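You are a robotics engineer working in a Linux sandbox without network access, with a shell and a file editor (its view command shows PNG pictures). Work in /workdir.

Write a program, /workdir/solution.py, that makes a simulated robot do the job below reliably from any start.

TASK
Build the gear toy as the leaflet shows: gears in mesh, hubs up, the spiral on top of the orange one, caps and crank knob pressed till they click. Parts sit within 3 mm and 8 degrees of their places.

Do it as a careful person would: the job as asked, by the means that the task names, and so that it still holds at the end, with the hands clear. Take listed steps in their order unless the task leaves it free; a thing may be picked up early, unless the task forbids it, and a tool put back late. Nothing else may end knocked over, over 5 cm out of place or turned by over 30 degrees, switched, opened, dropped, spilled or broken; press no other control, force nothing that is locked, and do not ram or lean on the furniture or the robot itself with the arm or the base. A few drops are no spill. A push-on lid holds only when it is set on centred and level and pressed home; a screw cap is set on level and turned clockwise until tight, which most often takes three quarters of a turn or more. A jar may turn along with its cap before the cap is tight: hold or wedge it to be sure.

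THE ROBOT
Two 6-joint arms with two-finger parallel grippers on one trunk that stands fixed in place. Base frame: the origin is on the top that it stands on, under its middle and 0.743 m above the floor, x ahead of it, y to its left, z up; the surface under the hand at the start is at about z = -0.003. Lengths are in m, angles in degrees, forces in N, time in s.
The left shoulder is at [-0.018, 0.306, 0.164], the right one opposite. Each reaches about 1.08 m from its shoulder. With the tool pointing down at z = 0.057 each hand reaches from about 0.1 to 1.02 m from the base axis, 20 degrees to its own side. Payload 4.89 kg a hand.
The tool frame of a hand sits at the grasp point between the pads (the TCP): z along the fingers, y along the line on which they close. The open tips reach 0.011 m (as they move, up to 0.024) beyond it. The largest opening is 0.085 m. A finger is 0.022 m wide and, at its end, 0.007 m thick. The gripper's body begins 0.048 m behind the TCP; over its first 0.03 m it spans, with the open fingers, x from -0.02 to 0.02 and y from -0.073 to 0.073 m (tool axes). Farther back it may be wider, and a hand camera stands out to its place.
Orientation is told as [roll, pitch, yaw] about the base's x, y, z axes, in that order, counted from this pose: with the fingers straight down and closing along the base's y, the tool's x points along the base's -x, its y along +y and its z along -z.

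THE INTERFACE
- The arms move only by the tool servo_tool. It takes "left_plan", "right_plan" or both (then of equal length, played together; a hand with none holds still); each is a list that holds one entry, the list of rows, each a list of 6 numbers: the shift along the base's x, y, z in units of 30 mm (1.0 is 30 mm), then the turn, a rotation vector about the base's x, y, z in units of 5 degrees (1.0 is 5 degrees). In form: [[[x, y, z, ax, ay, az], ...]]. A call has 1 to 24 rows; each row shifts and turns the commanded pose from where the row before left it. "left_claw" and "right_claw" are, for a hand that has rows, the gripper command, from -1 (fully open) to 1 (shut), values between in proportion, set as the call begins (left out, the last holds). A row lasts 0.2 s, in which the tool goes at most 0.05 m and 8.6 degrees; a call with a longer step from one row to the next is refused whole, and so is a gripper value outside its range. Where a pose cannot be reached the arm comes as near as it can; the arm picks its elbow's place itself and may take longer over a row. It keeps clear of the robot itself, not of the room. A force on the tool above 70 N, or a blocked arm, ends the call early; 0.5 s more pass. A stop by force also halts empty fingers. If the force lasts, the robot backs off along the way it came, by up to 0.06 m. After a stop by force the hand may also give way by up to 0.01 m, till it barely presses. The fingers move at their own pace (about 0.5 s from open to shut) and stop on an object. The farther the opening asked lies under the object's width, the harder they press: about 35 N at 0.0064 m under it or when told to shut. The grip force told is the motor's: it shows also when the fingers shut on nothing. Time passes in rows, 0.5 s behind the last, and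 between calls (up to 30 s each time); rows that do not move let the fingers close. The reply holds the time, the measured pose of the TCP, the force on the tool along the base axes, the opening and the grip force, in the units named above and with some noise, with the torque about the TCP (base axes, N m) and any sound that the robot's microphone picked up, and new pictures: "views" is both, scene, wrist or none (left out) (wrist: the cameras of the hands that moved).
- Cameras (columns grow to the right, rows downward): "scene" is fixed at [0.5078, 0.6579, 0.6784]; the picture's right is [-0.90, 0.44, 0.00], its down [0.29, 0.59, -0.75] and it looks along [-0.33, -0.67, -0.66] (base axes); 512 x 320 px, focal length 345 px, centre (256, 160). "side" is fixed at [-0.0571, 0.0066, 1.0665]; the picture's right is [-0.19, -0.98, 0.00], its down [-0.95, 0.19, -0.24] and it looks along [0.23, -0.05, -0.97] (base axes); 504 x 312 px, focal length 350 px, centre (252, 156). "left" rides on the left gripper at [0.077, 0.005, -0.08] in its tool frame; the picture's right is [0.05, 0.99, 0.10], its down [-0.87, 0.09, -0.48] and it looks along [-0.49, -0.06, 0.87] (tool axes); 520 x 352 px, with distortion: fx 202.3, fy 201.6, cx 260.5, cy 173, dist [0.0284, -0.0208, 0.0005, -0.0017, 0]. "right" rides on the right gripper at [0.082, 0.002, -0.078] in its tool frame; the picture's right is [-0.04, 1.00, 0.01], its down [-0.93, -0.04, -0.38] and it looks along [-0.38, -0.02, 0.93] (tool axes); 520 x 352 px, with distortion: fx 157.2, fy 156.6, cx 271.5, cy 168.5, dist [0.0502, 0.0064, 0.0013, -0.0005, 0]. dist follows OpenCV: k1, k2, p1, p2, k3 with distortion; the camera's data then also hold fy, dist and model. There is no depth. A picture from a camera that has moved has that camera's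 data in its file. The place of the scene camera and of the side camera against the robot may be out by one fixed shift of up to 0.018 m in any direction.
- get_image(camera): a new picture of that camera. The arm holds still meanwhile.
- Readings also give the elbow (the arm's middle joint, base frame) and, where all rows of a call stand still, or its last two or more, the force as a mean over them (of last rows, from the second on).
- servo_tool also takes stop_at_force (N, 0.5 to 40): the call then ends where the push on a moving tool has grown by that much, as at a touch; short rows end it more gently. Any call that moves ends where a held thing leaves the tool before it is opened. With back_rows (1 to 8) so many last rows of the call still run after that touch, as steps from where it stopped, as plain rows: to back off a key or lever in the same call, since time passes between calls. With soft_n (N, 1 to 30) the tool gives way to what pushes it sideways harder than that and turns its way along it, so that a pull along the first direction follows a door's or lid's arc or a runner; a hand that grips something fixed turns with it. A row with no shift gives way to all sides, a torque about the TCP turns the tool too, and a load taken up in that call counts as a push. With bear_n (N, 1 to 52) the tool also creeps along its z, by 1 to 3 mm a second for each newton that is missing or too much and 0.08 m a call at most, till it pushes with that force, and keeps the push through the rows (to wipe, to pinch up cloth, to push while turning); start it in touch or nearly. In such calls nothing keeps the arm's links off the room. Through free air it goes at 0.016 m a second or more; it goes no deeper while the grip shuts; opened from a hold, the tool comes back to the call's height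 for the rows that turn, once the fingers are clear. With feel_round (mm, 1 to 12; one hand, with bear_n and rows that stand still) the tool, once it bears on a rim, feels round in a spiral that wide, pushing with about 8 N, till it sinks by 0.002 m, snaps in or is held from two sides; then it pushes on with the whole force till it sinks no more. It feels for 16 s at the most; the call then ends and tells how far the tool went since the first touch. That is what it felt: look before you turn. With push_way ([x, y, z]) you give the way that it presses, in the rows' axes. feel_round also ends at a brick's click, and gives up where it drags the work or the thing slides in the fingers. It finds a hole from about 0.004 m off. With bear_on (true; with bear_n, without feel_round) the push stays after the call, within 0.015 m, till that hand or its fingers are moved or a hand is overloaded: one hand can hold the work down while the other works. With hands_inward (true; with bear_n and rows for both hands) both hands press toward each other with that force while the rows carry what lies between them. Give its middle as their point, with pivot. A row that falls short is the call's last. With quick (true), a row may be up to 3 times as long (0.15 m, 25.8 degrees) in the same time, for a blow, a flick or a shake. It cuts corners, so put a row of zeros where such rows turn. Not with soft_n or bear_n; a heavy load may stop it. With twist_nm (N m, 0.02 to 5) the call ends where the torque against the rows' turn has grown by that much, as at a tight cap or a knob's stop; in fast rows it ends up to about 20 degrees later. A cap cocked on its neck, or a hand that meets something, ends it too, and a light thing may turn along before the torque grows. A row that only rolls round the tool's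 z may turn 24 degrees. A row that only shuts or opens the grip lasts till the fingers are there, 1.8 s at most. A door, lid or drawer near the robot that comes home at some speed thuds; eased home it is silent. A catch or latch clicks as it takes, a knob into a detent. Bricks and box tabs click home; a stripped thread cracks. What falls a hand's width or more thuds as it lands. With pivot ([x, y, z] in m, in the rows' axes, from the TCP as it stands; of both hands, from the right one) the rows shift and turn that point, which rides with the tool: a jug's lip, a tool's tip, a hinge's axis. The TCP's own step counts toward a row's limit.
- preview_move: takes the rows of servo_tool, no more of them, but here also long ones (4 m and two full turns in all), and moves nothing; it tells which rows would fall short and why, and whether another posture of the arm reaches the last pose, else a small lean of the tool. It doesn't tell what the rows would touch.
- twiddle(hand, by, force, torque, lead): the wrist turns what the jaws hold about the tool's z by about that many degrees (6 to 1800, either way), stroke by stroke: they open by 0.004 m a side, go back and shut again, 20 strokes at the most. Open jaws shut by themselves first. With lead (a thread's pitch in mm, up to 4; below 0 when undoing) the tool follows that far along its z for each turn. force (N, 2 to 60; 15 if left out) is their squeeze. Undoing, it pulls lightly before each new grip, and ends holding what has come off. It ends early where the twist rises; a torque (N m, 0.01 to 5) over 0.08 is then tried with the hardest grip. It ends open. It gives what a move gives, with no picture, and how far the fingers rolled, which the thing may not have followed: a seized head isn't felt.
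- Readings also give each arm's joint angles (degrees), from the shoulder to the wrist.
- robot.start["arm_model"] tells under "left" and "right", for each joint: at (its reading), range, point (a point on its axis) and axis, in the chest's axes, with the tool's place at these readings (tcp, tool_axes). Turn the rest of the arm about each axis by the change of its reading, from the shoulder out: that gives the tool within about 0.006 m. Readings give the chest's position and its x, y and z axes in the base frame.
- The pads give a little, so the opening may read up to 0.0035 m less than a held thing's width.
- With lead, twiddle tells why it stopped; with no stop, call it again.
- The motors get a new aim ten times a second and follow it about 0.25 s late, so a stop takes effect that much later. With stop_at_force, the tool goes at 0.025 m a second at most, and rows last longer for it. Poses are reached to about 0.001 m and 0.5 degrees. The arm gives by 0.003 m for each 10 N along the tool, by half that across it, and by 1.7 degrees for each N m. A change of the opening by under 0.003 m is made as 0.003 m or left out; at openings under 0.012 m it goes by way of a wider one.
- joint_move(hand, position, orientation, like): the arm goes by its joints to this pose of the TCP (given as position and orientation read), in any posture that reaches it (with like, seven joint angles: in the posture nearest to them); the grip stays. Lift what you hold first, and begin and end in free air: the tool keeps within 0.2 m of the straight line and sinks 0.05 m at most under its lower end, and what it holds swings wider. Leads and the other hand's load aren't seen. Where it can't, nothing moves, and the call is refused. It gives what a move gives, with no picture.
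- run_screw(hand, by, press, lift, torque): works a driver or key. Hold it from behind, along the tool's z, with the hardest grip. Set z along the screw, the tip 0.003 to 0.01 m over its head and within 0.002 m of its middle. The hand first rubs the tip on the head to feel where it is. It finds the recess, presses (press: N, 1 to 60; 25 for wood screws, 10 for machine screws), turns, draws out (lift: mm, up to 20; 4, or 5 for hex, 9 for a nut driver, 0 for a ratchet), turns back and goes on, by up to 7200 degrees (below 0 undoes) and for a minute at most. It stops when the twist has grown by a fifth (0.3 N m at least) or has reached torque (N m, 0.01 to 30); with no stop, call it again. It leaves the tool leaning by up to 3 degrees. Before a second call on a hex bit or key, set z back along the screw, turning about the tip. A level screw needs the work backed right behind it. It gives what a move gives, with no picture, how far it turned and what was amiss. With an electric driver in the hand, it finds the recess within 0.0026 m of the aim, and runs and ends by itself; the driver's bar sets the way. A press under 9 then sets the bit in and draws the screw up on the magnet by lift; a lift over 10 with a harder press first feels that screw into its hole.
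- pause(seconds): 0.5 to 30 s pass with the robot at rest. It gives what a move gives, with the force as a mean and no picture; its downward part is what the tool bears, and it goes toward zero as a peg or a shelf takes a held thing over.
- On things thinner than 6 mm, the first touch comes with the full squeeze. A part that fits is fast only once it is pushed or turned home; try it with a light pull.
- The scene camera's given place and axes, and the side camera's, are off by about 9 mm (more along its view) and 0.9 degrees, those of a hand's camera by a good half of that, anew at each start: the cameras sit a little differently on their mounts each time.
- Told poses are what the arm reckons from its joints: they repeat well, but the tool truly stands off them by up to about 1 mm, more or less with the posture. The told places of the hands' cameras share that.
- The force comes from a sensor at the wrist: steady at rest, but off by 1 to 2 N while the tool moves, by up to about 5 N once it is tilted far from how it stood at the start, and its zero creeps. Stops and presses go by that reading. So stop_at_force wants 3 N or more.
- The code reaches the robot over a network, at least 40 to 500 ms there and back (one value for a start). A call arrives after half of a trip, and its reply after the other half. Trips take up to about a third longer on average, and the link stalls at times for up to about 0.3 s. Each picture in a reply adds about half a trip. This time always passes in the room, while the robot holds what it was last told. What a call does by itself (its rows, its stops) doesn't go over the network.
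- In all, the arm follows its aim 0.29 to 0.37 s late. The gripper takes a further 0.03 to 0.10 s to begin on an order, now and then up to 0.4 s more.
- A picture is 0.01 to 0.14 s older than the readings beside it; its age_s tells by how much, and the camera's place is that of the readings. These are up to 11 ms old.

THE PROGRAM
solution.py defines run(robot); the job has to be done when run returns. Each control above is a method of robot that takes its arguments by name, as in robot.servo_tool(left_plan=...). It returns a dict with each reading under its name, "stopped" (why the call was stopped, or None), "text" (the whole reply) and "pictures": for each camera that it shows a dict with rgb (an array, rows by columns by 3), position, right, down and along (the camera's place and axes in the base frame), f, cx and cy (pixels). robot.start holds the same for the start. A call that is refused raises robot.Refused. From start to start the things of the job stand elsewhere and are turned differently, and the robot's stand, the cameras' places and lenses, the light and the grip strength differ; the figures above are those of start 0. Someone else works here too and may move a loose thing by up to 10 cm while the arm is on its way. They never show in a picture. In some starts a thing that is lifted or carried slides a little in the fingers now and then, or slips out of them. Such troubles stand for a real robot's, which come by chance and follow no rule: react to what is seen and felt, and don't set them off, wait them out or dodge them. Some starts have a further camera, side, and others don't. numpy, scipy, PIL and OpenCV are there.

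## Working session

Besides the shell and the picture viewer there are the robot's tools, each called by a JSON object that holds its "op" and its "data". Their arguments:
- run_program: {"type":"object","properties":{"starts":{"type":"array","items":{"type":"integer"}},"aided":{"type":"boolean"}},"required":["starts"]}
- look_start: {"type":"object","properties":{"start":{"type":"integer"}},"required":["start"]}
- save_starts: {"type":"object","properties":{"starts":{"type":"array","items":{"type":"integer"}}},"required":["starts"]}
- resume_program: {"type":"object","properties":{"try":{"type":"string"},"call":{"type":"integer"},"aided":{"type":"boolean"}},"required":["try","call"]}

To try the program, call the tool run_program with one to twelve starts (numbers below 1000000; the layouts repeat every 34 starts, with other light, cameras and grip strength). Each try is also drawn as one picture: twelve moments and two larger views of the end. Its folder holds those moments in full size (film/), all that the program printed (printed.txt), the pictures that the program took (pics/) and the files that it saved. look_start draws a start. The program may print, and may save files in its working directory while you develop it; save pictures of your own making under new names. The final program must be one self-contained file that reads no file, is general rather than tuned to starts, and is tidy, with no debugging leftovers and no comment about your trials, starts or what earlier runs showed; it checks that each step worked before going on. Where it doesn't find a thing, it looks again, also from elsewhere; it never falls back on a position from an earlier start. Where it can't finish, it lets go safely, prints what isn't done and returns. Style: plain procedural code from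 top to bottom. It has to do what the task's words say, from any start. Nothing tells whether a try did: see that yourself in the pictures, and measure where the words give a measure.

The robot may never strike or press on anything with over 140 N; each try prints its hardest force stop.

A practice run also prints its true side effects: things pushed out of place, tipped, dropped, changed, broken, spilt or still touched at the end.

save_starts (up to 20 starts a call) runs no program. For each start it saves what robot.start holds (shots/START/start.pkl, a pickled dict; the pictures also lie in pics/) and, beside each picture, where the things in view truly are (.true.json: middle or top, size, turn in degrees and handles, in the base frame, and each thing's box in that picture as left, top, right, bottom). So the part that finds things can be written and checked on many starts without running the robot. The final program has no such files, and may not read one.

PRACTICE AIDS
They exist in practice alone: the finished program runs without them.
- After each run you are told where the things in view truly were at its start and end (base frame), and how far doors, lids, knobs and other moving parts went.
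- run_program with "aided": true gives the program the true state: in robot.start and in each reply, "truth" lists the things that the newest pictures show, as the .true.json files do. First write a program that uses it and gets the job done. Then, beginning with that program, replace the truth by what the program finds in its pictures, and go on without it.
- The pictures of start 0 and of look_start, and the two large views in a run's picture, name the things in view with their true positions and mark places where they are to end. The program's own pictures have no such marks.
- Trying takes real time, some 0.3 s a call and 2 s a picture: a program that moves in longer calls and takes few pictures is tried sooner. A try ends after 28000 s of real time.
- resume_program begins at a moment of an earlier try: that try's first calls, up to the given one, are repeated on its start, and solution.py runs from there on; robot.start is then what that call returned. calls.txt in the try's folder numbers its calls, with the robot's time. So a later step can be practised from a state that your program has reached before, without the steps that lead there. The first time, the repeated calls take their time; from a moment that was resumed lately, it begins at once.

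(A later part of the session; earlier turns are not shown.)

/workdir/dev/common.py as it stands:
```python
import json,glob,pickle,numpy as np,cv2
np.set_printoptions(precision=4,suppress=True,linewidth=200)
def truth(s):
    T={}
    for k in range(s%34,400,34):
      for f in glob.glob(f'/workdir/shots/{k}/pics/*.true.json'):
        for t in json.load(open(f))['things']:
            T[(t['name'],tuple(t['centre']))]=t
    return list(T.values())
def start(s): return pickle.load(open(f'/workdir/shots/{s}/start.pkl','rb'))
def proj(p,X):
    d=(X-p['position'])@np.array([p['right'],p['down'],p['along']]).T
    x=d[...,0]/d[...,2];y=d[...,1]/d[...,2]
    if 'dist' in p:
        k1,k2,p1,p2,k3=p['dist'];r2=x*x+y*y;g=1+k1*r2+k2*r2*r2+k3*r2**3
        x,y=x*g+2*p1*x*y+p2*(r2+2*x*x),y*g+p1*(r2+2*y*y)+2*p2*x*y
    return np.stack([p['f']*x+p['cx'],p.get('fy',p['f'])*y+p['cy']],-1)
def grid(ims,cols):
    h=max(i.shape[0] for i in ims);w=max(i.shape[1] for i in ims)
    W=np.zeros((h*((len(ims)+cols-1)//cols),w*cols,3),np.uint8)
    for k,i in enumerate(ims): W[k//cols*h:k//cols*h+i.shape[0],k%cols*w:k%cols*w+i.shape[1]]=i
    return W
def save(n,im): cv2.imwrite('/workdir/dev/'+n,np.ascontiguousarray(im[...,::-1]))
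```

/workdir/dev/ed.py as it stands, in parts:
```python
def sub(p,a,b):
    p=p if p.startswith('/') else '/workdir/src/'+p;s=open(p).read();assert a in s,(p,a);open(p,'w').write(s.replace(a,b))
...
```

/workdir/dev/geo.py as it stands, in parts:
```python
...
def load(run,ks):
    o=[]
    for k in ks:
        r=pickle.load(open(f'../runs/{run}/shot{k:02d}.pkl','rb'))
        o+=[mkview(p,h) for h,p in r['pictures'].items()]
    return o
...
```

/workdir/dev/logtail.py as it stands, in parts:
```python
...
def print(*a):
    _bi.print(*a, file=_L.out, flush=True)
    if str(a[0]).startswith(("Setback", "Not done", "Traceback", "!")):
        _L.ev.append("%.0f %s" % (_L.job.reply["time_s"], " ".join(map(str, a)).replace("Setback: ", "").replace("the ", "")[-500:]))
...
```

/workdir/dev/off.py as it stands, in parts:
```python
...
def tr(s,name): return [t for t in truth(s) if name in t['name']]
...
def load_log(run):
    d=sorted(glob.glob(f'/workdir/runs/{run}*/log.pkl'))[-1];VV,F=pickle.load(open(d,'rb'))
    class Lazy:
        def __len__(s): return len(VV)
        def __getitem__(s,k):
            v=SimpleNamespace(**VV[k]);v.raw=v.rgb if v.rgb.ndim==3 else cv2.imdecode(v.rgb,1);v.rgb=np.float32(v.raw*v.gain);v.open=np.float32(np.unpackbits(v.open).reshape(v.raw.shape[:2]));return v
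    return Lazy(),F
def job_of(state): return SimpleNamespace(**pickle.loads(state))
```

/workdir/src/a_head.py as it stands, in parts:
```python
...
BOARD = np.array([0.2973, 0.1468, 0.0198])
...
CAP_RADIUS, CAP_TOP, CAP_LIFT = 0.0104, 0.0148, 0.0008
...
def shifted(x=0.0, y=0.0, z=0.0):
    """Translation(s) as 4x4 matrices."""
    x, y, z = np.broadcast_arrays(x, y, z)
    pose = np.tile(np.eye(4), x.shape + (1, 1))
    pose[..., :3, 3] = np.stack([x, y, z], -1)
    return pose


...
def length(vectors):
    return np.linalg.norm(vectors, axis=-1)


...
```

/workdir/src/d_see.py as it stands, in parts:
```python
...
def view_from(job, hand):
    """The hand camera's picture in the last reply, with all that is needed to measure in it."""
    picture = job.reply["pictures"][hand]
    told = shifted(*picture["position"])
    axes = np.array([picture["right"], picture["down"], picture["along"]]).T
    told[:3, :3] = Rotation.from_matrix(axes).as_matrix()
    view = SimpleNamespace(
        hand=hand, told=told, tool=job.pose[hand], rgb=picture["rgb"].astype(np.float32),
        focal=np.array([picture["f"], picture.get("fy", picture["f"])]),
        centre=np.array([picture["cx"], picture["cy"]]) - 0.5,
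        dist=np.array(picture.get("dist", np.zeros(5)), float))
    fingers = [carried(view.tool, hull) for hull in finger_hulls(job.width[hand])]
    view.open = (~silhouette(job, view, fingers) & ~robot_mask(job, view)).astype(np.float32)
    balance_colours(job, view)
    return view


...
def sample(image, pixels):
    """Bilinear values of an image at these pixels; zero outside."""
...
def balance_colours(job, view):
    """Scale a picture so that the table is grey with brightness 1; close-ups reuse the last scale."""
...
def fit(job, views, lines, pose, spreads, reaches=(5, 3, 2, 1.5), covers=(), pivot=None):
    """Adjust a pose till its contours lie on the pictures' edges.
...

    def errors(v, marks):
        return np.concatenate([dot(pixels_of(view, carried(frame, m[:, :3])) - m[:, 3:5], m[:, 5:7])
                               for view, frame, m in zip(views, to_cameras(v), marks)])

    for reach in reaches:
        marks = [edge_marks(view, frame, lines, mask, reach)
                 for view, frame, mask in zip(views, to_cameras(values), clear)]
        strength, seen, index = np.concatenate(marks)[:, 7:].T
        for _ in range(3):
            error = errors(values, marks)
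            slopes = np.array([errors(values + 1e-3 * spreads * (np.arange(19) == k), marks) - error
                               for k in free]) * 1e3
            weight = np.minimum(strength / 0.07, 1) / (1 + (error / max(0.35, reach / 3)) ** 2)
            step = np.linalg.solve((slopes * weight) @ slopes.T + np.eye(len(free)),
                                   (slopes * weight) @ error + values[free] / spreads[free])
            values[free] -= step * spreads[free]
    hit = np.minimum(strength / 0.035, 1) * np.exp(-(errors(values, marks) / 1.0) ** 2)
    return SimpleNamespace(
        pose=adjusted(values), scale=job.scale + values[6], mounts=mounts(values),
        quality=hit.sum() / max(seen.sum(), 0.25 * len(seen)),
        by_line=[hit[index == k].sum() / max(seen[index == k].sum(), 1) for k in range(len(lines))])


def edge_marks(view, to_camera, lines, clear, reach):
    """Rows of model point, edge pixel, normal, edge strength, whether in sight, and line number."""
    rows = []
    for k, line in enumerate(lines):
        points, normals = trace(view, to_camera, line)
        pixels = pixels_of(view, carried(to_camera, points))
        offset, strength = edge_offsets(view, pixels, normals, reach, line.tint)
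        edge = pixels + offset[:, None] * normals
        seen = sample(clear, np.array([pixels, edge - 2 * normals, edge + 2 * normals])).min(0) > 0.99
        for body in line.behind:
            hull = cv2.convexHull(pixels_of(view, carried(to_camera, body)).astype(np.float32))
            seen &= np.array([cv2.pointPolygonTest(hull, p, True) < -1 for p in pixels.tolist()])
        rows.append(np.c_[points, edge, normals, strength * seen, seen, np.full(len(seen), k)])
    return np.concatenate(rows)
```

View /workdir/start0/pics/000_scene.png

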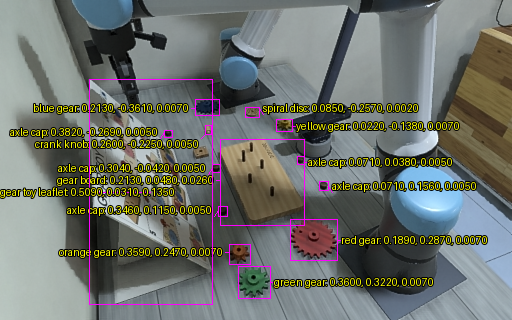

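```bash
cd /workdir; ls runs; ls runs/014_start2 runs/014_start2/film; cat dev/off.py; cat dev/ed.py; cat dev/showfit.py; cat dev/x_knob.py; cat dev/tr.sh
```

```text
003_start8
004_start13
005_start13
006_start13
007_start24
008_start24
009_start0
009_start10
009_start13
009_start16
009_start17
009_start27
009_start3
009_start31
009_start5
009_start8
010_start19
011_start19
012_start19
012_start24
013_start24
014_start0
014_start16
014_start2
014_start21
014_start25
014_start33
015_start33
016_start33
017_start33
018_start33
019_start33
020_start33
runs/014_start2:
calls.txt
film
film.png
log.pkl
pics
printed.txt
solution.py
trace.txt

runs/014_start2/film:
00_0s.png
01_34s.png
02_57s.png
03_96s.png
04_144s.png
05_209s.png
06_263s.png
07_377s.png
08_524s.png
09_689s.png
10_764s.png
11_850s.png
import sys,glob,time,os
from common import *
for f in sorted(glob.glob('/workdir/src/*.py')): exec(compile(open(f).read(),f,'exec'))
def mkjob():
    return SimpleNamespace(robot=None, clicked=False, held=None, surveys=0, calibrated=False, pose={}, width={}, table=-0.005, scale=0.97, board=None, leaflet=None, block=None, parts=[], random=np.random.default_rng(0),mount={h:np.eye(4) for h in MIRROR},greys={h:[] for h in MIRROR},wall=shifted(y=UNSEEN_WALL_Y))
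def survey_views(job,s):
    S=pickle.load(open(sorted(glob.glob(f'/workdir/runs/*_start{s}/survey.pkl'))[-1],'rb'));V=[]
    for r in S[1:]:
        note(job,r)
        for h in r['pictures']: V.append(view_from(job,h))
    return V
def tr(s,name): return [t for t in truth(s) if name in t['name']]
def u8(rgb): return (rgb*150).clip(0,255).astype(np.uint8)
def overlay(job,v,lines,pose,size=400,w=None):
    F=inverse(camera_of(job,v))@pose@np.diag([job.scale]*3+[1])
    U=np.concatenate([pixels_of(v,carried(F,trace(v,F,l)[0])) for l in lines]);Uc=np.clip(U,0,[520,352])
    c=np.round((Uc.max(0)+Uc.min(0))/2);w=w or int(np.ptp(Uc,axis=0).max()*.7+8)*2;z=size/w
    im=cv2.resize(cv2.getRectSubPix(u8(v.rgb+.15*(1-v.open[...,None])*np.float32([0,0,1])),(w,w),tuple(c+.5)),(size,size),interpolation=cv2.INTER_CUBIC)
    for q in U: cv2.circle(im,tuple(((q-c-.5)*z+size/2-.5).round().astype(int)),0,(0,255,255))
    return im
WALLS={0:(-.602,-5.6),3:(-.547,-.5),5:(-.606,5.1),8:(-.59,.2),10:(-.574,6),13:(-.538,2),16:(-.523,2.5),17:(-.637,-.7),27:(-.689,4.1),31:(-.56,2.6)}
def truth_job(s):
    job=mkjob();L=tr(s,'leaflet')[0];B=tr(s,'board')[0];z=job.table=L['foot_top_z'][0];job.scale=B['size'][0]/BOARD[0]
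    job.leaflet=SimpleNamespace(pose=shifted(*L['centre'][:2],z)@turned(z=L['yaw'])@shifted(y=-L['size'][1]/2),width=L['size'][0])
    job.board=shifted(*B['centre'][:2],z+BOARD[2]*job.scale)@turned(z=B['yaw']);y,a=WALLS.get(s%34,(min(-.53,L['centre'][1]-.63),0));job.wall=shifted(.32,y)@turned(z=a)
    job.parts=parts_list();caps=tr(s,'cap')
    for p in job.parts:
        t=(caps[p.axle:p.axle+1] if p.kind=='cap' else tr(s,p.kind))
        if not t: continue
        t=t[0];p.pose=shifted(*t['centre'][:2],z)@turned(z=t['yaw'])
        if p.kind=='knob': p.pose=p.pose@shifted(-.013*job.scale,0,KNOB_RADIUS*job.scale)@turned(y=90)
    for h in MIRROR: job.pose[h]=arm_shape(h,PARK_JOINTS)[0];job.width[h]=.03
    return job
def load_log(run):
    d=sorted(glob.glob(f'/workdir/runs/{run}*/log.pkl'))[-1];VV,F=pickle.load(open(d,'rb'))
    class Lazy:
        def __len__(s): return len(VV)
        def __getitem__(s,k):
            v=SimpleNamespace(**VV[k]);v.raw=v.rgb if v.rgb.ndim==3 else cv2.imdecode(v.rgb,1);v.rgb=np.float32(v.raw*v.gain);v.open=np.float32(np.unpackbits(v.open).reshape(v.raw.shape[:2]));return v
    return Lazy(),F
def job_of(state): return SimpleNamespace(**pickle.loads(state))
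def sub(p,a,b):
    p=p if p.startswith('/') else '/workdir/src/'+p;s=open(p).read();assert a in s,(p,a);open(p,'w').write(s.replace(a,b))
def put(p,name,new):
    "replace a top-level function"
    import re
    p=p if p.startswith('/') else '/workdir/src/'+p;s=open(p).read();a=s.index('def '+name+'(');m=re.search(r'\n\n\n(?=\S)',s[a:]);b=a+m.start() if m else len(s)
    new=new.strip('\n')
    open(p,'w').write((s[:a]+new+s[b:] if new else s[:a]+s[b+3:]).rstrip('\n')+'\n')
from off import *
V,F=load_log(sys.argv[1]);ims=[];size=int(os.environ.get('SZ',320))
for a in sys.argv[2:]:
    if a[0]=='v': ims.append(cv2.resize(V[int(a[1:])].raw[:,84:436],(size,size)));cv2.putText(ims[-1],a,(3,12),0,.45,(255,255,0));continue
    for k in ([int(a)] if a.isdigit() else [k for k,f in enumerate(F) if f['who']==a]):
        f=F[k];job=job_of(f['state']);im=overlay(job,V[f['views'][-1]],f['lines'],f['result'].pose,size)
        cv2.putText(im,f"{k} {f['who']} v{f['views'][-1]} q{f['result'].quality:.2f}",(3,12),0,.45,(255,255,0));ims.append(im)
save('a.png',grid(ims,min(len(ims),1600//size)))

def run(robot):
    job = SimpleNamespace(robot=robot, pose={}, width={}, held=None, clicked=False)
    note(job, robot.start)
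    h = "left"
    P0 = job.pose[h]; F0 = np.array(job.reply[h + "_ft_force"])
    def show(tag):
        _bi.print(tag, job.reply["time_s"], (difference(P0, job.pose[h]) * _MM), job.reply[h + "_ft_force"] - F0, int(job.clicked), [(t["centre"], t["tilt"]) for t in job.reply.get("truth") or [] if "knob" in t["name"]], (job.reply["stopped"] or "")[:60])
    lower(job, h, 0.012, 5)
    a = np.radians(np.arange(17) * 45)
    T = np.r_[[[0, 0]], 3 * np.c_[np.cos(a), np.sin(a)], [[0, 0]] * 2]
    steps = np.c_[np.zeros((len(T) - 1, 3)), np.diff(T, axis=0), np.zeros(len(T) - 1)]
    pv = list(np.array([0.3206, 0.0148, 0.018]) - job.pose[h][:3, 3])
    servo(job, h, steps, bear_n=12, push_way=[0, 0, -1], pivot=pv, views="wrist"); show("rock")
    if job.clicked: return
    rise(job, h, 0.003, 0.002)
    rest(job, h, 3, opening=0.022); rise(job, h, 0.08, views="wrist"); show("free")
    P0 = shifted(0.3205, 0.0142, 0.019 + 0.0313) @ tool_down(30, 0) @ shifted(z=-tip_reach(0))
    slide(job, h, shifted(z=0.06) @ P0, opening=0); slide(job, h, shifted(z=0.02) @ P0); trim(job, h, shifted(z=0.02) @ P0); F0 = np.array(job.reply[h + "_ft_force"])
    lower(job, h, 0.03, 4); show("touch")
    for f in (10, 20, 30, 40, 50, 50):
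        if not job.clicked: rest(job, h, 8, bear_n=f, views="wrist"); show(f)
    rise(job, h, 0.05, views="wrist"); show("end")
#!/bin/bash
# tr.sh RUN t0 t1
awk -v a=$2 -v b=$3 '{ if (match($0, /^ +(\.|[a-z_]+) [0-9]+s/)) { s=substr($0,RSTART,RLENGTH); n=split(s,p," "); t=p[n]+0 } if (t>=a && t<=b) print }' /workdir/runs/$1/trace.txt | sed "s/'stop_at_force'/saf/; s/, 'push_way': \[0, 0, -1\]//; s/; the commanded pose is now the measured one//; s/ (left hand)\| (right hand)//; s/the [a-z]* tool went since the first touch/went/; s/stopped in //; s/np.float64//g; s/  */ /g" | cut -c1-${W:-230}
```

```bash
cd /workdir; for s in 0 2 16 21 25 33; do echo == $s; grep -E "feel_home|feel_round" runs/014_start$s/trace.txt | sed "s/'stop_at_force'/saf/; s/, 'push_way': \[0, 0, -1\]//; s/(cpu [0-9.]*)//; s/  */ /g" | cut -c1-110; done; python - <<'E'
import glob,json
import collections
c=collections.Counter()
for f in glob.glob('/workdir/shots/*/pics/*scene*.true.json'):
    T=json.load(open(f))
    T=T if isinstance(T,list) else T.get('things',T)
    for t in T: c[(t['name'],round(t.get('tilt',-1)))]+=1
print(c)
E
```

```text
== 0
 feel_home 149s [ 0.68 0.03 -0.57 0.23 -0.15 -0.14]
 feel_home 190s [ 0.2 0.24 0.36 -0.03 -0.13 -0.17]
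 feel_home 238s [-0.14 -0.19 0.33 -0.05 0.22 -0.2 ]
 feel_home 273s [-0.27 -0.65 -0.34 -0.06 0.08 -0.2 ]
 feel_home 311s [ 0.08 0.31 0.36 0.08 -0.21 0.03]
 feel_home 349s [ 0.03 0.2 1.13 -0.08 -0.01 -0.25]
 feel_home 386s [ 0.36 -0.17 1.24 0.16 -0.12 0.27]
 . 422s l {'bear_n': 10, 'feel_round': 4} [245. 66.5 65.1] F [0.1, -0.7, 1.2] w 0.0203 the left tool went sinc
 feel_home 422s [-0.06 -0.56 -0.97 -0.16 -0.18 0.14]
 feel_home 458s [-0.22 0.06 1.53 0.08 -0.06 -0. ]
 . 590s l {'bear_n': 10, 'feel_round': 4} [224.2 -18.5 73.9] F [0.2, -1.9, 0.4] w 0.0203 the left tool went si
 feel_home 590s [ 0.31 -0.25 -1.35 0.37 -0.08 -0.38]
 . 622s l {'bear_n': 10, 'feel_round': 4} [185.6 -50. 65. ] F [-0.7, -0.3, 0.5] w 0.0203 the left tool went si
 feel_home 622s [-0.24 0.05 0.22 0.14 -0.03 0.22]
 . 816s r {'bear_n': 10, 'feel_round': 4} [207.1 89.1 65.2] F [-2.8, 3.1, 5.4] w 0.0164 the right tool went si
 feel_home 816s [ 3.01 1.56 1.78 0.34 -0.22 -1.3 ]
== 2
 feel_home 236s [ 0.21 -0.48 -0.18 -0. -0.2 0.04]
 feel_home 280s [-0.18 0.54 0.78 -0.24 -0.21 0.01]
 . 339s r {'bear_n': 10, 'feel_round': 4} [317.1 11.3 49.5] F [1.5, 1.2, 5.0] w 0.0249 the right tool went sin
 feel_home 339s [ 0.21 4.37 -0.15 -0.02 0.14 -0.32]
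 feel_home 386s [ 0.4 -0.46 0.11 -0.16 -0.12 0.14]
 feel_home 424s [ 0.11 -0.08 0.47 0.15 0.26 -0.01]
 feel_home 466s [ 0.03 0.35 0.5 -0.19 0.11 0.01]
 feel_home 507s [-0.54 0.08 2.09 -0.03 -0.22 -0.01]
 . 548s l {'bear_n': 10, 'feel_round': 4} [367.5 49.9 60.6] F [-0.7, 0.1, 1.4] w 0.0203 the left tool went sin
 feel_home 548s [-0.86 0.83 0.82 -0.33 -0.5 0.11]
 feel_home 586s [-0.29 0.22 1.74 0. 0. 0.01]
 feel_home 625s [0.55 0.14 0.74 0. 0. 0.05]
 feel_home 669s [ 0.02 0.24 1.82 0.21 -0.07 -0.03]
 . 836s l {'bear_n': 10, 'feel_round': 4} [311.8 73.1 52.2] F [0.8, 0.9, -0.2] w 0.0165 the left tool went sin
 feel_home 836s [-1.29 0.27 1.73 0.01 -0.34 -0.09]
== 16
 feel_home 192s [ 0.73 0.48 -0.83 -0.08 -0.21 -0.09]
 feel_home 237s [-0.52 -0.76 0.77 -0.19 0.12 -0.01]
 feel_home 286s [-0.47 -0.08 -0.07 0. 0. 0.23]
 . 352s l {'bear_n': 10, 'feel_round': 4} [319.1 84.5 42.7] F [2.7, 2.1, 8.0] w 0.0272 the left tool went sinc
 feel_home 352s [-0.16 -0.98 -2.81 0.27 -0.17 -0.75]
 . 414s l {'bear_n': 10, 'feel_round': 4} [354.4 53.1 43.3] F [2.4, -0.7, 6.0] w 0.0236 the left tool went sin
 feel_home 414s [-0.12 -0.19 -1.75 -0.16 -0.59 -0.31]
 feel_home 464s [ 0.18 -0.35 1.45 -0.28 0.14 -0. ]
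 feel_home 513s [ 0.16 -0.06 1.87 -0.06 0.08 -0.11]
 feel_home 560s [-0.41 -0.18 1.22 0.02 -0.14 0.01]
 . 607s l {'bear_n': 10, 'feel_round': 4} [279.9 47.5 56.7] F [0.4, 0.1, 0.6] w 0.0192 the left tool went sinc
 feel_home 607s [ 0.52 0.17 1.06 -0.06 -0.08 0.01]
 feel_home 648s [-0.89 0.04 0.77 0.09 -0.05 0.13]
 . 690s l {'bear_n': 10, 'feel_round': 4} [356.2 53.4 56.7] F [1.4, -0.2, 1.6] w 0.0192 the left tool went sin
 feel_home 690s [-0.65 -0.07 0.85 0.05 0.08 0.07]
 . 858s r {'bear_n': 10, 'feel_round': 4} [225.7 45.3 54.1] F [-0.7, 4.8, 10.2] w 0.0159 the right tool went s
 feel_home 858s [ 0.02 -0.68 1.62 0.58 0.44 -0.62]
== 21
 feel_home 146s [ 0.08 -0.13 0.05 -0.07 -0.29 -0.16]
 feel_home 184s [ 0.16 -0.07 -0.14 0.09 -0.29 0.18]
 feel_home 224s [-0.22 0.05 0.42 -0.02 -0.14 -0.11]
 feel_home 262s [-0.02 0.67 -0.04 -0.29 0.13 0.04]
 feel_home 299s [-0.4 -0.13 0.56 -0.15 -0.13 -0.14]
 . 359s l {'bear_n': 10, 'feel_round': 4} [349. -48.1 60. ] F [-0.6, -0.1, 1.3] w 0.0456 the left tool went si
 feel_home 359s [ 6.3 -4.23 0.59 0.26 -0.36 0.13]
== 25
 feel_home 177s [ 0.26 -0.38 -0.62 0.12 0.07 -0.15]
 feel_home 228s [ 0. -0.34 0.84 0.09 0.04 0.17]
 feel_home 274s [-0.53 0.02 0.1 -0.22 0.21 -0.05]
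 feel_home 322s [-0.13 -0.06 0.2 -0.11 -0.05 -0.01]
 feel_home 376s [ 0.94 0.01 1.93 -0.13 0.05 0.18]
 feel_home 422s [-0.24 0.33 0.95 -0. 0.1 -0.3 ]
 feel_home 470s [ 1.14 0.38 -1.29 0.21 -0.29 0.03]
 . 513s r {'bear_n': 10, 'feel_round': 4} [305.3 0.2 59.5] F [0.4, 0.3, 1.3] w 0.0207 the right tool went sinc
 feel_home 513s [ 0.67 0.51 -2.28 -0.05 0.06 0.04]
 feel_home 551s [ 0.18 0.17 -0.55 0.14 0. -0.08]
 . 602s l {'bear_n': 10, 'feel_round': 4} [294.4 -87.6 68.2] F [1.5, 0.1, 1.5] w 0.0204 the left tool went sin
 feel_home 602s [-0.14 0.67 1.12 -0.34 0.12 0.04]
 feel_home 647s [0.74 0.02 0.25 0.17 0.07 0.28]
== 33
 feel_home 157s [ 0.35 -0.09 -0.82 -0.1 -0.01 -0.16]
 feel_home 203s [-0.17 0.1 0.6 0.1 0.03 0.2 ]
 feel_home 248s [ 0.2 0.49 -0.25 0.08 0.06 0.11]
 feel_home 284s [ 0.62 -0.15 0.88 0.29 0.11 -0.16]
 . 329s l {'bear_n': 10, 'feel_round': 4} [ 320.4 -133.9 45.2] F [-1.1, 0.1, 1.0] w 0.0237 the left tool went 
 feel_home 329s [ 0.36 -0.57 0.72 -0.09 0.04 0.38]
 feel_home 367s [ 0.13 0.81 -0.02 0.22 -0.04 -0.19]
 feel_home 402s [-0.1 0.16 1. -0.22 0.04 0.37]
 . 444s r {'bear_n': 10, 'feel_round': 4} [357. -14.2 57. ] F [-0.3, 0.4, 0.8] w 0.0195 the right tool went si
 feel_home 444s [-0.69 1.3 0.81 -0.22 -0.04 -0.04]
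 feel_home 481s [ 0.55 0.16 1.93 -0.01 -0.14 -0.13]
 . 542s r {'bear_n': 10, 'feel_round': 4} [352.2 -96.8 66.3] F [-2.2, 1.0, 8.3] w 0.0192 the right tool went s
 feel_home 542s [-0.07 -0.02 2.09 0.39 0.13 -0.2 ]
 . 584s l {'bear_n': 10, 'feel_round': 4} [ 321.7 -132.9 55.7] F [-0.7, -0.6, 1.7] w 0.0192 the left tool went
 feel_home 584s [-0.13 -0.27 0.89 -0.43 0.13 0.12]
 . 641s l {'bear_n': 10, 'feel_round': 4} [304.2 2.7 52.7] F [-2.2, 4.0, 9.6] w 0.0156 the left tool went sinc
 . 660s l {'bear_n': 12, 'feel_round': 4} [304.9 2.1 51.2] F [-0.9, 3.5, 8.4] w 0.0156 the left tool went sinc
 . 679s l {'bear_n': 12, 'feel_round': 4} [304.7 1.5 50.9] F [-1.8, 4.4, 10.0] w 0.0156 the left tool went sin
Counter({('axle cap', 0): 199, ('gear board', 0): 40, ('red gear', 0): 40, ('blue gear', 0): 40, ('orange gear', 0): 40, ('green gear', 0): 40, ('spiral disc', 0): 40, ('crank knob', 90): 40, ('gear toy leaflet', 0): 40, ('yellow gear', 0): 39})
```

```bash
cd /workdir; W=200 dev/tr.sh 014_start2 305 345; echo; W=200 dev/tr.sh 014_start16 315 356; echo; W=200 dev/tr.sh 014_start16 385 418; echo;  W=200 dev/tr.sh 014_start33 312 332
```

```text
 measure_in_hand 307s (cpu 0.1) err [0.5 0.3 0.5] tilt 0 true 0
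 carry_over 310s (cpu 0.1) (52, 0)
 fit#52 measure_in_hand v49 [-0. -0.54 0. -0. 0. -0.07] q0.88 [0.9 0.73 0.93]
 fit#53 measure_in_hand v49 [ 0.23 -0.26 -0.61 -0.07 0.05 -0.05] q0.90 [0.92 0.75 0.89]
 measure_in_hand 312s (cpu 0.1) err [-0.3 -0.2 0.3] tilt 0 true 0
 fit#54 measure_toy v49 [ 0.24 -0.53 0.23 0. 0. -0.1 ] q0.91 [0.96 0. 0.89 0.77 0.66 0. ]
 fit#55 measure_toy v49 [-0.01 0.05 0.14 0. 0. -0.01] q0.91 [0.97 0. 0.9 0.77 0.59 0. ]
 . 314s r {saf: 6} [316.7 6.8 83.8] F [-0.6, -0.4, 0.0] w 0.0249 
 fit#56 measure_in_hand v50 [-0.07 0.24 0. 0. 0. 0.02] q0.87 [0.89 0.7 0.93]
 fit#57 measure_in_hand v50 [ 0.15 0.47 -0.57 -0.1 0.07 0.01] q0.88 [0.9 0.72 0.88]
 measure_in_hand 315s (cpu 0.1) err [-0.1 0.5 0.2] tilt 0 true 0
 fit#58 measure_toy v50 [-0.2 0.41 0.25 0. 0. 0.02] q0.92 [0.97 0. 0.93 0.8 0.56 0. ]
 fit#59 measure_toy v50 [-0.01 0.04 0.11 0. 0. -0.01] q0.93 [0.98 0. 0.93 0.8 0.51 0. ]
 . 320s r {saf: 5} [316.6 6.8 54.7] F [-0.2, 0.0, 1.0] w 0.0249 row 17: touch
 . 321s r {saf: 8} [316.6 6.8 54.7] F [-0.1, 0.0, 1.5] w 0.0249 row 4: touch
 . 339s r {'bear_n': 10, 'feel_round': 4} [317.1 11.3 49.5] F [1.5, 1.2, 5.0] w 0.0249 went: [0.0002, 0.0042, -0.0052]
 feel_home 339s (cpu 0.0) [ 0.21 4.37 -0.15 -0.02 0.14 -0.32]
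 fit#60 check_seated v51 [-0.34 2.96 -0.11 0. 0. 2.18] q0.86 [0.92 0.72 0.61]
 plan_transfer 345s (cpu 1.5) ('orange', ('left', (0, 0), 2.1, -5.0, [354.6, -38.8, 13.6, -38.4, 0.0]))
 fit#64 measure_again v52 [ 0. -0. 0.03 0. 0. 0.04] q0.86 [0.82 0.89 0.96]
 fit#65 measure_again v53 [-0.13 0.15 0.07 0. 0. 0.2 ] q0.81 [0.78 0.81 0.95]

 measure_in_hand 317s (cpu 0.1) err [-0.6 -0.5 0.3] tilt 0 true 0
 carry_over 322s (cpu 0.1) (39, 0)
 fit#60 measure_in_hand v43 [ 0.27 0.05 0. 0. 0. -0.27] q0.76 [0.82 0.61 0.95]
 fit#61 measure_in_hand v43 [-0.44 -0.48 0.14 -1.64 1.98 -0.12] q0.84 [0.79 0.84 0.91]
 measure_in_hand 324s (cpu 0.1) err [-0.4 -0.6 0.4] tilt 0 true 0
 fit#62 measure_toy v43 [-0.32 -0.23 -0.11 0. 0. -0.03] q0.88 [0.88 0.95 0.96 0.88 0.92 0.86]
 fit#63 measure_toy v43 [-0. 0.01 -0.04 0. 0. -0. ] q0.88 [0.88 0.95 0.96 0.89 0.91 0.86]
 . 326s l {saf: 6} [319.5 85.5 86.9] F [1.4, -0.1, 0.0] w 0.0272 
 fit#64 measure_in_hand v44 [-0.04 0.26 0. 0. -0. 0.09] q0.76 [0.85 0.57 0.97]
 fit#65 measure_in_hand v44 [-0.5 -0.14 -0.19 -1.7 2.05 0.2 ] q0.83 [0.82 0.78 0.94]
 measure_in_hand 327s (cpu 0.1) err [-1.3 0.2 0.7] tilt 0 true 0
 fit#66 measure_toy v44 [-0.1 -0.12 -0.13 0. 0. -0.01] q0.88 [0.85 0. 0.94 0.89 0.92 0.85]
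 fit#67 measure_toy v44 [-0. 0.01 -0.04 0. 0. 0. ] q0.88 [0.85 0. 0.95 0.9 0.91 0.86]
 . 330s l {saf: 5} [319.1 85.2 80.7] F [0.4, -0.4, 0.7] w 0.0272 row 6: touch
 . 331s l {saf: 8} [319.2 85.2 80.5] F [1.0, 0.0, 0.0] w 0.0272 row 4: touch
 . 352s l {'bear_n': 10, 'feel_round': 4} [319.1 84.5 42.7] F [2.7, 2.1, 8.0] w 0.0272 went: [0.0001, -0.0003, -0.0031]
 feel_home 352s (cpu 0.0) [-0.16 -0.98 -2.81 0.27 -0.17 -0.75]
 fit#68 check_seated v45 [ 0.01 -0.83 0.39 0. 0. 0.92] q0.78 [0.89 0.67 0.62]

 . 385s l {saf: 6} [354.7 53.5 78. ] F [0.7, -0.3, 0.2] w 0.024 
 fit#80 measure_in_hand v50 [-0.08 0.22 0. 0. 0. -0.09] q0.77 [0.82 0.47 0.91]
 fit#81 measure_in_hand v50 [-1.98 1.02 2.11 0.36 0.78 0.33] q0.58 [0.56 0.42 0.93]
 measure_in_hand 387s (cpu 0.1) err [-1.1 0.6 0.2] tilt 0 true 0
 fit#82 measure_toy v50 [ 0.12 -0.09 0.16 0. 0. -0.02] q0.89 [0.95 0. 0.87 0.81 0.92 0.82]
 fit#83 measure_toy v50 [-0.01 -0.01 0.03 0. 0. 0.02] q0.89 [0.96 0. 0.87 0.81 0.92 0.83]
 . 392s l {saf: 5} [354.6 53.7 72.2] F [0.9, 0.4, 0.3] w 0.024 row 5: touch
 . 394s l {saf: 8} [354.6 53.5 71.7] F [1.4, 0.0, -0.3] w 0.0236 row 4: touch
 . 414s l {'bear_n': 10, 'feel_round': 4} [354.4 53.1 43.3] F [2.4, -0.7, 6.0] w 0.0236 went: [0.0, -0.0002, -0.0021]
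 feel_home 414s (cpu 0.0) [-0.12 -0.19 -1.75 -0.16 -0.59 -0.31]
 fit#84 check_seated v51 [ 0.02 0.18 0.09 0. 0. -1.96] q0.76 [0.84 0.56 0.55]

 carry_over 316s (cpu 0.1) (-114, 0)
 fit#76 measure_in_hand v49 [-0.01 -0.39 0. -0. -0. 0.13] q0.80 [0.85 0.59 0.84]
 fit#77 measure_in_hand v49 [-0.07 -0.49 -0.2 0.14 -0.06 0.12] q0.80 [0.86 0.57 0.83]
 measure_in_hand 317s (cpu 0.1) err [ 0.7 0.8 -0.1] tilt 0 true 0
 fit#78 measure_toy v49 [ 0.71 -0.69 0.02 0. 0. 0.2 ] q0.80 [0.91 0. 0.87 0.68 0.81 0.72]
 fit#79 measure_toy v49 [-0.02 -0.01 0.02 0. 0. 0.02] q0.81 [0.92 0. 0.89 0.7 0.8 0.76]
 . 319s l {saf: 6} [ 320.5 -133.5 77.8] F [-0.8, -0.2, -0.1] w 0.0237 
 fit#80 measure_in_hand v50 [-0.03 0.07 0. 0. 0. -0.11] q0.82 [0.87 0.57 0.86]
 fit#81 measure_in_hand v50 [-0.08 -0. -0.15 0.11 -0.05 -0.13] q0.82 [0.88 0.56 0.85]
 measure_in_hand 320s (cpu 0.1) err [0.7 0.8 0.4] tilt 0 true 0
 fit#82 measure_toy v50 [ 0.12 -0.06 -0.03 0. 0. 0.01] q0.78 [0.88 0. 0.89 0.57 0.82 0.78]
 fit#83 measure_toy v50 [0. 0.04 0. 0. 0. 0.03] q0.79 [0.88 0. 0.89 0.54 0.84 0.81]
 . 324s l {saf: 5} [ 320.3 -133.5 71.6] F [-1.3, -0.3, 1.2] w 0.0237 row 6: touch
 . 325s l {saf: 8} [ 320.3 -133.4 71.4] F [-1.4, -0.1, 1.6] w 0.0237 row 4: touch
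 . 329s l {'bear_n': 10, 'feel_round': 4} [ 320.4 -133.9 45.2] F [-1.1, 0.1, 1.0] w 0.0237 went: [0.0002, -0.0006, -0.0263] / row 4: it sank and bears again, or is held from two sides
 feel_home 329s (cpu 0.0) [ 0.36 -0.57 0.72 -0.09 0.04 0.38]
 fit#84 check_seated v51 [ 0.67 -0.71 1.14 0. 0. -0.26] q0.84 [0.88 0.78 0.6 ]
```

```bash
cd /workdir/dev; cat > p1.py <<'E'
from ed import *
sub('d_see.py','''        rows.append(np.c_[points, edge, normals, strength * seen, seen, np.full(len(seen), k)])''',
'''        across, along = (length(sample(view.smooth, edge + way) - sample(view.smooth, edge - way)) ** 2
                         for way in (normals, normals[:, ::-1] * [1, -1]))
        rows.append(np.c_[points, edge, normals, strength * seen, (across - along) / (across + along + 1e-9),
                          seen, np.full(len(seen), k)])''')
sub('d_see.py','"""Rows of model point, edge pixel, normal, edge strength, whether in sight, and line number."""','"""Rows of model point, edge pixel, normal, edge strength, its alignment, whether in sight, line number."""')
sub('d_see.py','strength, seen, index = np','strength, aligned, seen, index = np')
sub('d_see.py','hit = np.minimum(strength / 0.035, 1) *','hit = np.maximum(aligned, 0) ** 2 * np.minimum(strength / 0.035, 1) *')
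sub('d_see.py','''    balance_colours(job, view)
    return view''','''    balance_colours(job, view)
    view.smooth = cv2.GaussianBlur(view.rgb, (0, 0), 0.8)
    return view''')
sub('/workdir/dev/off.py',';return v\n',';v.smooth=cv2.GaussianBlur(v.rgb,(0,0),.8);return v\n')
E
python p1.py; cat > t13.py <<'E'
from off import *
import collections
R=collections.defaultdict(lambda:[[],[],[]]);rg=np.random.default_rng(1)
for run in sys.argv[1:]:
    V,F=load_log(run)
    for k,f in enumerate(F):
        if f['who'] not in('measure_again','measure_in_hand','check_seated','measure_toy'): continue
        if f['who']=='measure_in_hand' and 'pivot' in f['k']: continue
        if f['who']=='measure_toy' and len(f['a'][0])==2: continue
        job=job_of(f['state']);vs=[V[i] for i in f['views']]
        if len(vs)>1: continue
        n=len(f['lines']);kind='toy' if f['who']=='measure_toy' else {1:'cap',2:'knob',4:'gear'}.get(n) or ('disc' if f['lines'][0].solid else 'gear')
        r=fit(job,vs,f['lines'],f['pose'],f['spreads'],*f['a'],**f['k']);key=(f['who'],kind)
        R[key][0].append(f['result'].quality);R[key][1].append(r.quality)
        for _ in range(2):
            a=rg.uniform(0,7);d=rg.uniform(.007,.02)
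            w=fit(job,vs,f['lines'],shifted(d*np.cos(a),d*np.sin(a))@f['pose'],f['spreads'],*f['a'],**f['k'])
            if length(w.pose[:3,3]-r.pose[:3,3])>.003: R[key][2].append(w.quality)
np.set_printoptions(precision=2,suppress=True)
for key in sorted(R):
    o,n,w=R[key];print(key,len(o),'old',np.percentile(o,[0,5,20,50]),'new',np.percentile(n,[0,5,20,50]),'wrong',np.percentile(w,[50,80,95,100]))
E
time python t13.py 014_start0 014_start2/ 014_start16 014_start21 014_start25 014_start33 2>&1 | tail -20
```

```text
Traceback (most recent call last):
  File "/workdir/dev/t13.py", line 5, in <module>
    V,F=load_log(run)
        ~~~~~~~~^^^^^
  File "/workdir/dev/off.py", line 35, in load_log
    d=sorted(glob.glob(f'/workdir/runs/{run}*/log.pkl'))[-1];VV,F=pickle.load(open(d,'rb'))
      ~~~~~~~~~~~~~~~~~~~~~~~~~~~~~~~~~~~~~~~~~~~~~~~~~~^^^^
IndexError: list index out of range
real	0m12.795s
user	0m12.552s
sys	0m0.284s
```

```bash
cd /workdir/dev; sed -i "s#d=sorted(glob.glob(f'/workdir/runs/{run}\*/log.pkl'))\[-1\]#d=f'/workdir/runs/{run}/log.pkl'#" off.py; time python t13.py 014_start{0,2,16,21,25,33} 2>&1 | tail -20
```

```text
('check_seated', 'disc') 6 old [0.23 0.4  0.9  0.92] new [0.09 0.25 0.76 0.8 ] wrong [0.09 0.14 0.17 0.19]
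('check_seated', 'gear') 30 old [0.72 0.76 0.79 0.83] new [0.35 0.4  0.46 0.52] wrong [0.1  0.12 0.14 0.2 ]
('measure_again', 'cap') 52 old [0.6  0.7  0.78 0.89] new [0.43 0.54 0.65 0.77] wrong [0.03 0.06 0.14 0.33]
('measure_again', 'disc') 12 old [0.4  0.42 0.89 0.92] new [0.33 0.34 0.75 0.81] wrong [0.09 0.17 0.25 0.26]
('measure_again', 'gear') 62 old [0.43 0.71 0.82 0.88] new [0.16 0.41 0.5  0.57] wrong [0.09 0.12 0.14 0.17]
('measure_again', 'knob') 30 old [0.84 0.87 0.91 0.94] new [0.64 0.65 0.69 0.74] wrong [0.07 0.31 0.4  0.46]
('measure_in_hand', 'cap') 76 old [0.   0.69 0.78 0.87] new [0.   0.49 0.58 0.7 ] wrong [0.11 0.18 0.26 0.38]
('measure_in_hand', 'disc') 18 old [0.47 0.48 0.86 0.89] new [0.39 0.4  0.77 0.8 ] wrong [0.08 0.1  0.14 0.26]
('measure_in_hand', 'gear') 90 old [0.63 0.66 0.71 0.79] new [0.36 0.41 0.48 0.55] wrong [0.09 0.12 0.14 0.21]
('measure_in_hand', 'knob') 33 old [0.53 0.55 0.67 0.77] new [0.33 0.39 0.45 0.55] wrong [0.13 0.19 0.28 0.34]
('measure_toy', 'toy') 142 old [0.21 0.37 0.8  0.86] new [0.14 0.17 0.58 0.64] wrong [0.09 0.16 0.3  0.5 ]
real	1m3.769s
user	1m3.417s
sys	0m0.456s
```

```bash
cd /workdir/dev; python - <<'E'
from off import *
np.set_printoptions(precision=3,suppress=True,linewidth=200)
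for s in list(range(0,34,2))+[21,25,33]:
    B=tr(s,'board')[0];sc=B['size'][0]/BOARD[0]
    print(s,round(sc,3),np.array([t['size'][0]/(2*CAP_RADIUS)/sc for t in tr(s,'cap')]),np.array(tr(s,'cap')[0]['size'][2]/CAP_TOP/sc).round(3),np.array(tr(s,'knob')[0]['size'])/sc*1e3,np.array(tr(s,'disc')[0]['size'])/sc*1e3,np.array(tr(s,'red')[0]['size'])/sc*1e3)
E
W=200 ./tr.sh 014_start25 430 520; grep calibrate ../runs/014_start25/trace.txt | cut -c1-400
```

```text
0 0.992 [1.017 1.017 1.017 1.017 1.017] 1.021 [17.133 17.133 40.312] [49.382 49.382  9.07 ] [106.826 106.826  21.164]
2 0.992 [1.017 1.017 1.017 1.017 1.017] 1.021 [17.133 17.133 40.312] [49.382 49.382  9.07 ] [106.826 106.826  21.164]
4 0.942 [1.021 1.021 1.021 1.021 1.021 1.021] 1.004 [16.989 16.989 40.348] [49.904 49.904  8.494] [107.24  107.24   21.236]
6 0.992 [1.017 1.017 1.017 1.017 1.017] 1.021 [17.133 17.133 40.312] [49.382 49.382  9.07 ] [106.826 106.826  21.164]
8 1.002 [1.007 1.007 1.007 1.007 1.007] 1.011 [16.96  16.96  40.904] [49.883 49.883  8.979] [106.749 106.749  20.951]
10 0.969 [0.993 0.993 0.993 0.993 0.993] 0.976 [16.517 16.517 40.259] [49.55  49.55   9.291] [107.358 107.358  20.646]
12 0.959 [1.003 1.003 1.003 1.003 1.003] 0.987 [16.691 16.691 40.683] [49.028 49.028  9.388] [106.402 106.402  20.863]
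14 1.009 [1.001 1.001 1.001 1.001 1.001] 1.004 [16.847 16.847 40.631] [49.55  49.55   8.919] [107.028 107.028  20.811]
16 0.945 [1.017 1.017 1.017 1.017 1.017] 1.001 [16.928 16.928 40.204] [49.726 49.726  8.464] [106.859 106.859  21.16 ]
18 0.962 [1. 1. 1. 1. 1.] 0.983 [16.632 16.632 40.541] [49.897 49.897  9.356] [107.07 107.07  20.79]
20 0.975 [0.986 0.986 0.986 0.986 0.986] 0.97 [16.403 16.403 41.007] [49.208 49.208  9.227] [106.618 106.618  20.503]
22 0.952 [1.01 1.01 1.01 1.01 1.01] 0.994 [16.808 16.808 40.971] [49.375 49.375  8.404] [107.154 107.154  21.011]
24 0.999 [1.011 1.011 1.011 1.011 1.011] 1.015 [17.017 17.017 41.041] [50.051 50.051  9.009] [107.108 107.108  21.021]
26 1.006 [1.004 1.004 1.004 1.004 1.004] 1.008 [16.903 16.903 40.767] [49.716 49.716  8.949] [107.386 107.386  20.881]
28 0.942 [1.021 1.021 1.021 1.021 1.021] 1.004 [16.989 16.989 40.348] [49.904 49.904  8.494] [107.24  107.24   21.236]
30 0.999 [1.011 1.011 1.011 1.011 1.011] 1.015 [17.017 17.017 41.041] [49.049 49.049  9.009] [107.108 107.108  21.021]
32 0.996 [1.014 1.014 1.014 1.014 1.014] 1.018 [17.075 17.075 40.176] [49.215 49.215  9.04 ] [106.466 106.466  21.092]
21 0.955 [1.007 1.007 1.007 1.007 1.007] 0.99 [16.749 16.749 40.826] [49.201 49.201  9.421] [106.777 106.777  20.937]
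25 1.002 [1.007 1.007 1.007 1.007 1.007] 1.011 [16.96  16.96  40.904] [49.883 49.883  8.979] [106.749 106.749  20.951]
33 0.942 [1.021 1.021 1.021 1.021 1.021] 1.004 [16.989 16.989 40.348] [49.904 49.904  8.494] [107.24  107.24   21.236]
 . 450s r {saf: 5.0} [ 435. -359.4 17.6] F [0.4, 0.4, -0.4] w 0.0313 
 . 451s r [ 435. -359.4 17.8] F [0.2, 0.4, 0.0] w 0.0207 
 fit#104 measure_in_hand v60 [-0.32 1.17 0. 0. 0. 0.09] q0.69 [0.69]
 fit#105 measure_in_hand v60 [ 2.14 0.18 -3.43 -0.18 -1.03 -0.03] q0.93 [0.93]
! off cap [ 2. -0. -4.] 1 0
 measure_in_hand 455s (cpu 0.1) err [ 2.1 -0. -4.4] tilt 1 true 0
 carry_over 460s (cpu 0.1) (52, 1)
 fit#106 measure_in_hand v61 [-0.07 0.25 0. -0. -0. -0.03] q0.96 [0.96]
 fit#107 measure_in_hand v61 [ 0.52 0.85 -1.02 0.22 -0.17 0.06] q0.99 [0.99]
! off cap [ 1. 1. -4.] 0 1
 measure_in_hand 461s (cpu 0.1) err [ 0.6 1.2 -4.4] tilt 0 true 1
 fit#108 measure_toy v61 [ 0.26 1.19 -0.16 0. 0. -0. ] q0.81 [0.85 0.71 0.92 0.8 0.87 0.82]
 fit#109 measure_toy v61 [ 0.03 0. -0.05 0. 0. 0.01] q0.82 [0.85 0.75 0.92 0.81 0.76 0.81]
 . 465s r {saf: 6} [265.8 64.4 74.4] F [0.1, 0.2, 0.8] w 0.0207 
 fit#110 measure_in_hand v62 [-0.23 -0.19 0. -0. 0. 0.06] q0.78 [0.78]
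 fit#111 measure_in_hand v62 [-0.87 -1.14 1.25 -0.14 0.11 -0.12] q0.83 [0.83]
! off cap [-0. 2. -4.] 0 1
 measure_in_hand 466s (cpu 0.1) err [-0. 2.1 -3.7] tilt 0 true 1
 fit#112 measure_toy v62 [-0.29 0.14 -0.2 0. 0. 0.05] q0.80 [0.75 0.75 0.88 0.83 0.71 0. ]
 fit#113 measure_toy v62 [ 0.01 -0.01 -0.06 0. 0. -0.02] q0.80 [0.74 0.77 0.87 0.83 0.75 0. ]
 . 470s r {saf: 5} [266.9 64.8 60.2] F [1.2, 0.6, 5.0] w 0.0207 
 feel_home 470s (cpu 0.0) [ 1.14 0.38 -1.29 0.21 -0.29 0.03]
 . 472s r {'bear_n': 15} [266.7 65. 59.3] F [-2.7, 0.4, 15.5] w 0.0207 heard: snap
 plan_transfer 478s (cpu 1.1) ('cap of yellow', ('right', (10, 0), 2.5, -5.0, [304.8, 2.2, 32.0, -88.6, 0.0]))
 fit#115 measure_again v63 [-0.01 -0.04 -0.02 0. 0. -4.41] q0.78 [0.78]
 fit#116 measure_again v64 [-0.35 0.82 -0.03 0. 0. 5.63] q0.75 [0.75]
 . 491s r {saf: 5.0} [431.8 -78. 18.1] F [0.0, 0.3, 0.2] w 0.0323 
 . 493s r [431.8 -77.9 18.3] F [0.4, 0.3, 0.3] w 0.0207 
 fit#117 measure_in_hand v65 [-0.56 1.01 0. 0. 0. -0.01] q0.78 [0.78]
 fit#118 measure_in_hand v65 [ 1.57 0.7 -3.09 0.1 -0.59 -0.19] q0.82 [0.82]
 measure_in_hand 497s (cpu 0.1) err [-0.2 1.1 -0.4] tilt 0 true 1
 carry_over 500s (cpu 0.1) (45, 0)
 fit#119 measure_in_hand v66 [-0.62 0.01 0. -0. 0. -0.03] q0.67 [0.67]
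 fit#120 measure_in_hand v66 [ 1.81 1.66 -3.74 0.58 -0.58 0.13] q0.97 [0.97]
! off cap [ 1. 2. -4.] 1 1
 measure_in_hand 501s (cpu 0.0) err [ 0.9 1.9 -4.5] tilt 1 true 1
 fit#121 measure_toy v66 [ 0.27 -1.22 -0.13 0. 0. 0.01] q0.80 [0.81 0.72 0.88 0.86 0. 0.7 ]
 fit#122 measure_toy v66 [ 0.03 0.08 -0.13 0. 0. 0.04] q0.82 [0.79 0.73 0.89 0.87 0. 0.83]
 . 504s r {saf: 6} [305. 0.1 74.7] F [1.1, 0.1, -0.5] w 0.0207 
 fit#123 measure_in_hand v67 [ 0.13 -0.11 0. 0. 0. 0. ] q0.78 [0.78]
 fit#124 measure_in_hand v67 [-0.8 -0.84 1.27 -0.58 0.58 -0.11] q0.85 [0.85]
! off cap [ 1. 2. -5.] 0 1
 measure_in_hand 506s (cpu 0.0) err [ 1.3 1.7 -4.9] tilt 0 true 1
 fit#125 measure_toy v67 [-0.2 0.11 -0.19 0. 0. 0.03] q0.80 [0.7 0.71 0.9 0.87 0. 0.81]
 fit#126 measure_toy v67 [-0.02 0.02 -0.06 0. 0. 0. ] q0.80 [0.68 0.73 0.89 0.88 0. 0.83]
 . 509s r {saf: 5} [305.7 0.7 65.9] F [0.9, 0.1, -0.1] w 0.0207 row 8: touch
 . 511s r {saf: 8} [305.4 0.3 66.1] F [0.7, 0.1, -0.7] w 0.0207 row 4: touch
 . 513s r {'bear_n': 10, 'feel_round': 4} [305.3 0.2 59.5] F [0.4, 0.3, 1.3] w 0.0207 went: [-0.0003, -0.0001, -0.0009] / heard: snap / row 4: it sank and bears again, or is held from two sides
 feel_home 513s (cpu 0.0) [ 0.67 0.51 -2.28 -0.05 0.06 0.04]
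 plan_transfer 518s (cpu 0.9) ('cap of blue', ('right', (10, 10), 2.7, -5.0, [256.3, -41.7, 31.5, -88.5, 0.0]))
 fit#128 measure_again v68 [ 0.06 -0.02 -0.01 0. 0. -7.03] q0.89 [0.89]
 fit#129 measure_again v69 [-0.16 -0.45 -0.02 0. 0. 6.25] q0.75 [0.75]
    fit#3 calibrate v21 [-0.84  0.77  0.65  0.    0.   -0.07] q0.79 [0.77 0.8  0.78 0.84 0.85 0.82]
  calibrate 133s (cpu 3.2) ([273.5, -22.7, 11.6, -88.8, 0.0], np.float64(0.997), [array([ 3.47, -1.33, -6.6 , -0.29,  0.17, -0.22]), array([ 1.36, -0.14, -7.7 , -0.05, -0.19, -0.56])], [320.0, -636.5, 0.0, 3.9, 0.0], [473.5, -48.3, -3.0, -86.8, 0.0])
```

```bash
cd /workdir/dev; SZ=300 python showfit.py 014_start25 104 105 119 120 116 v66 108 121 125 129
```

```text
(no output)
```

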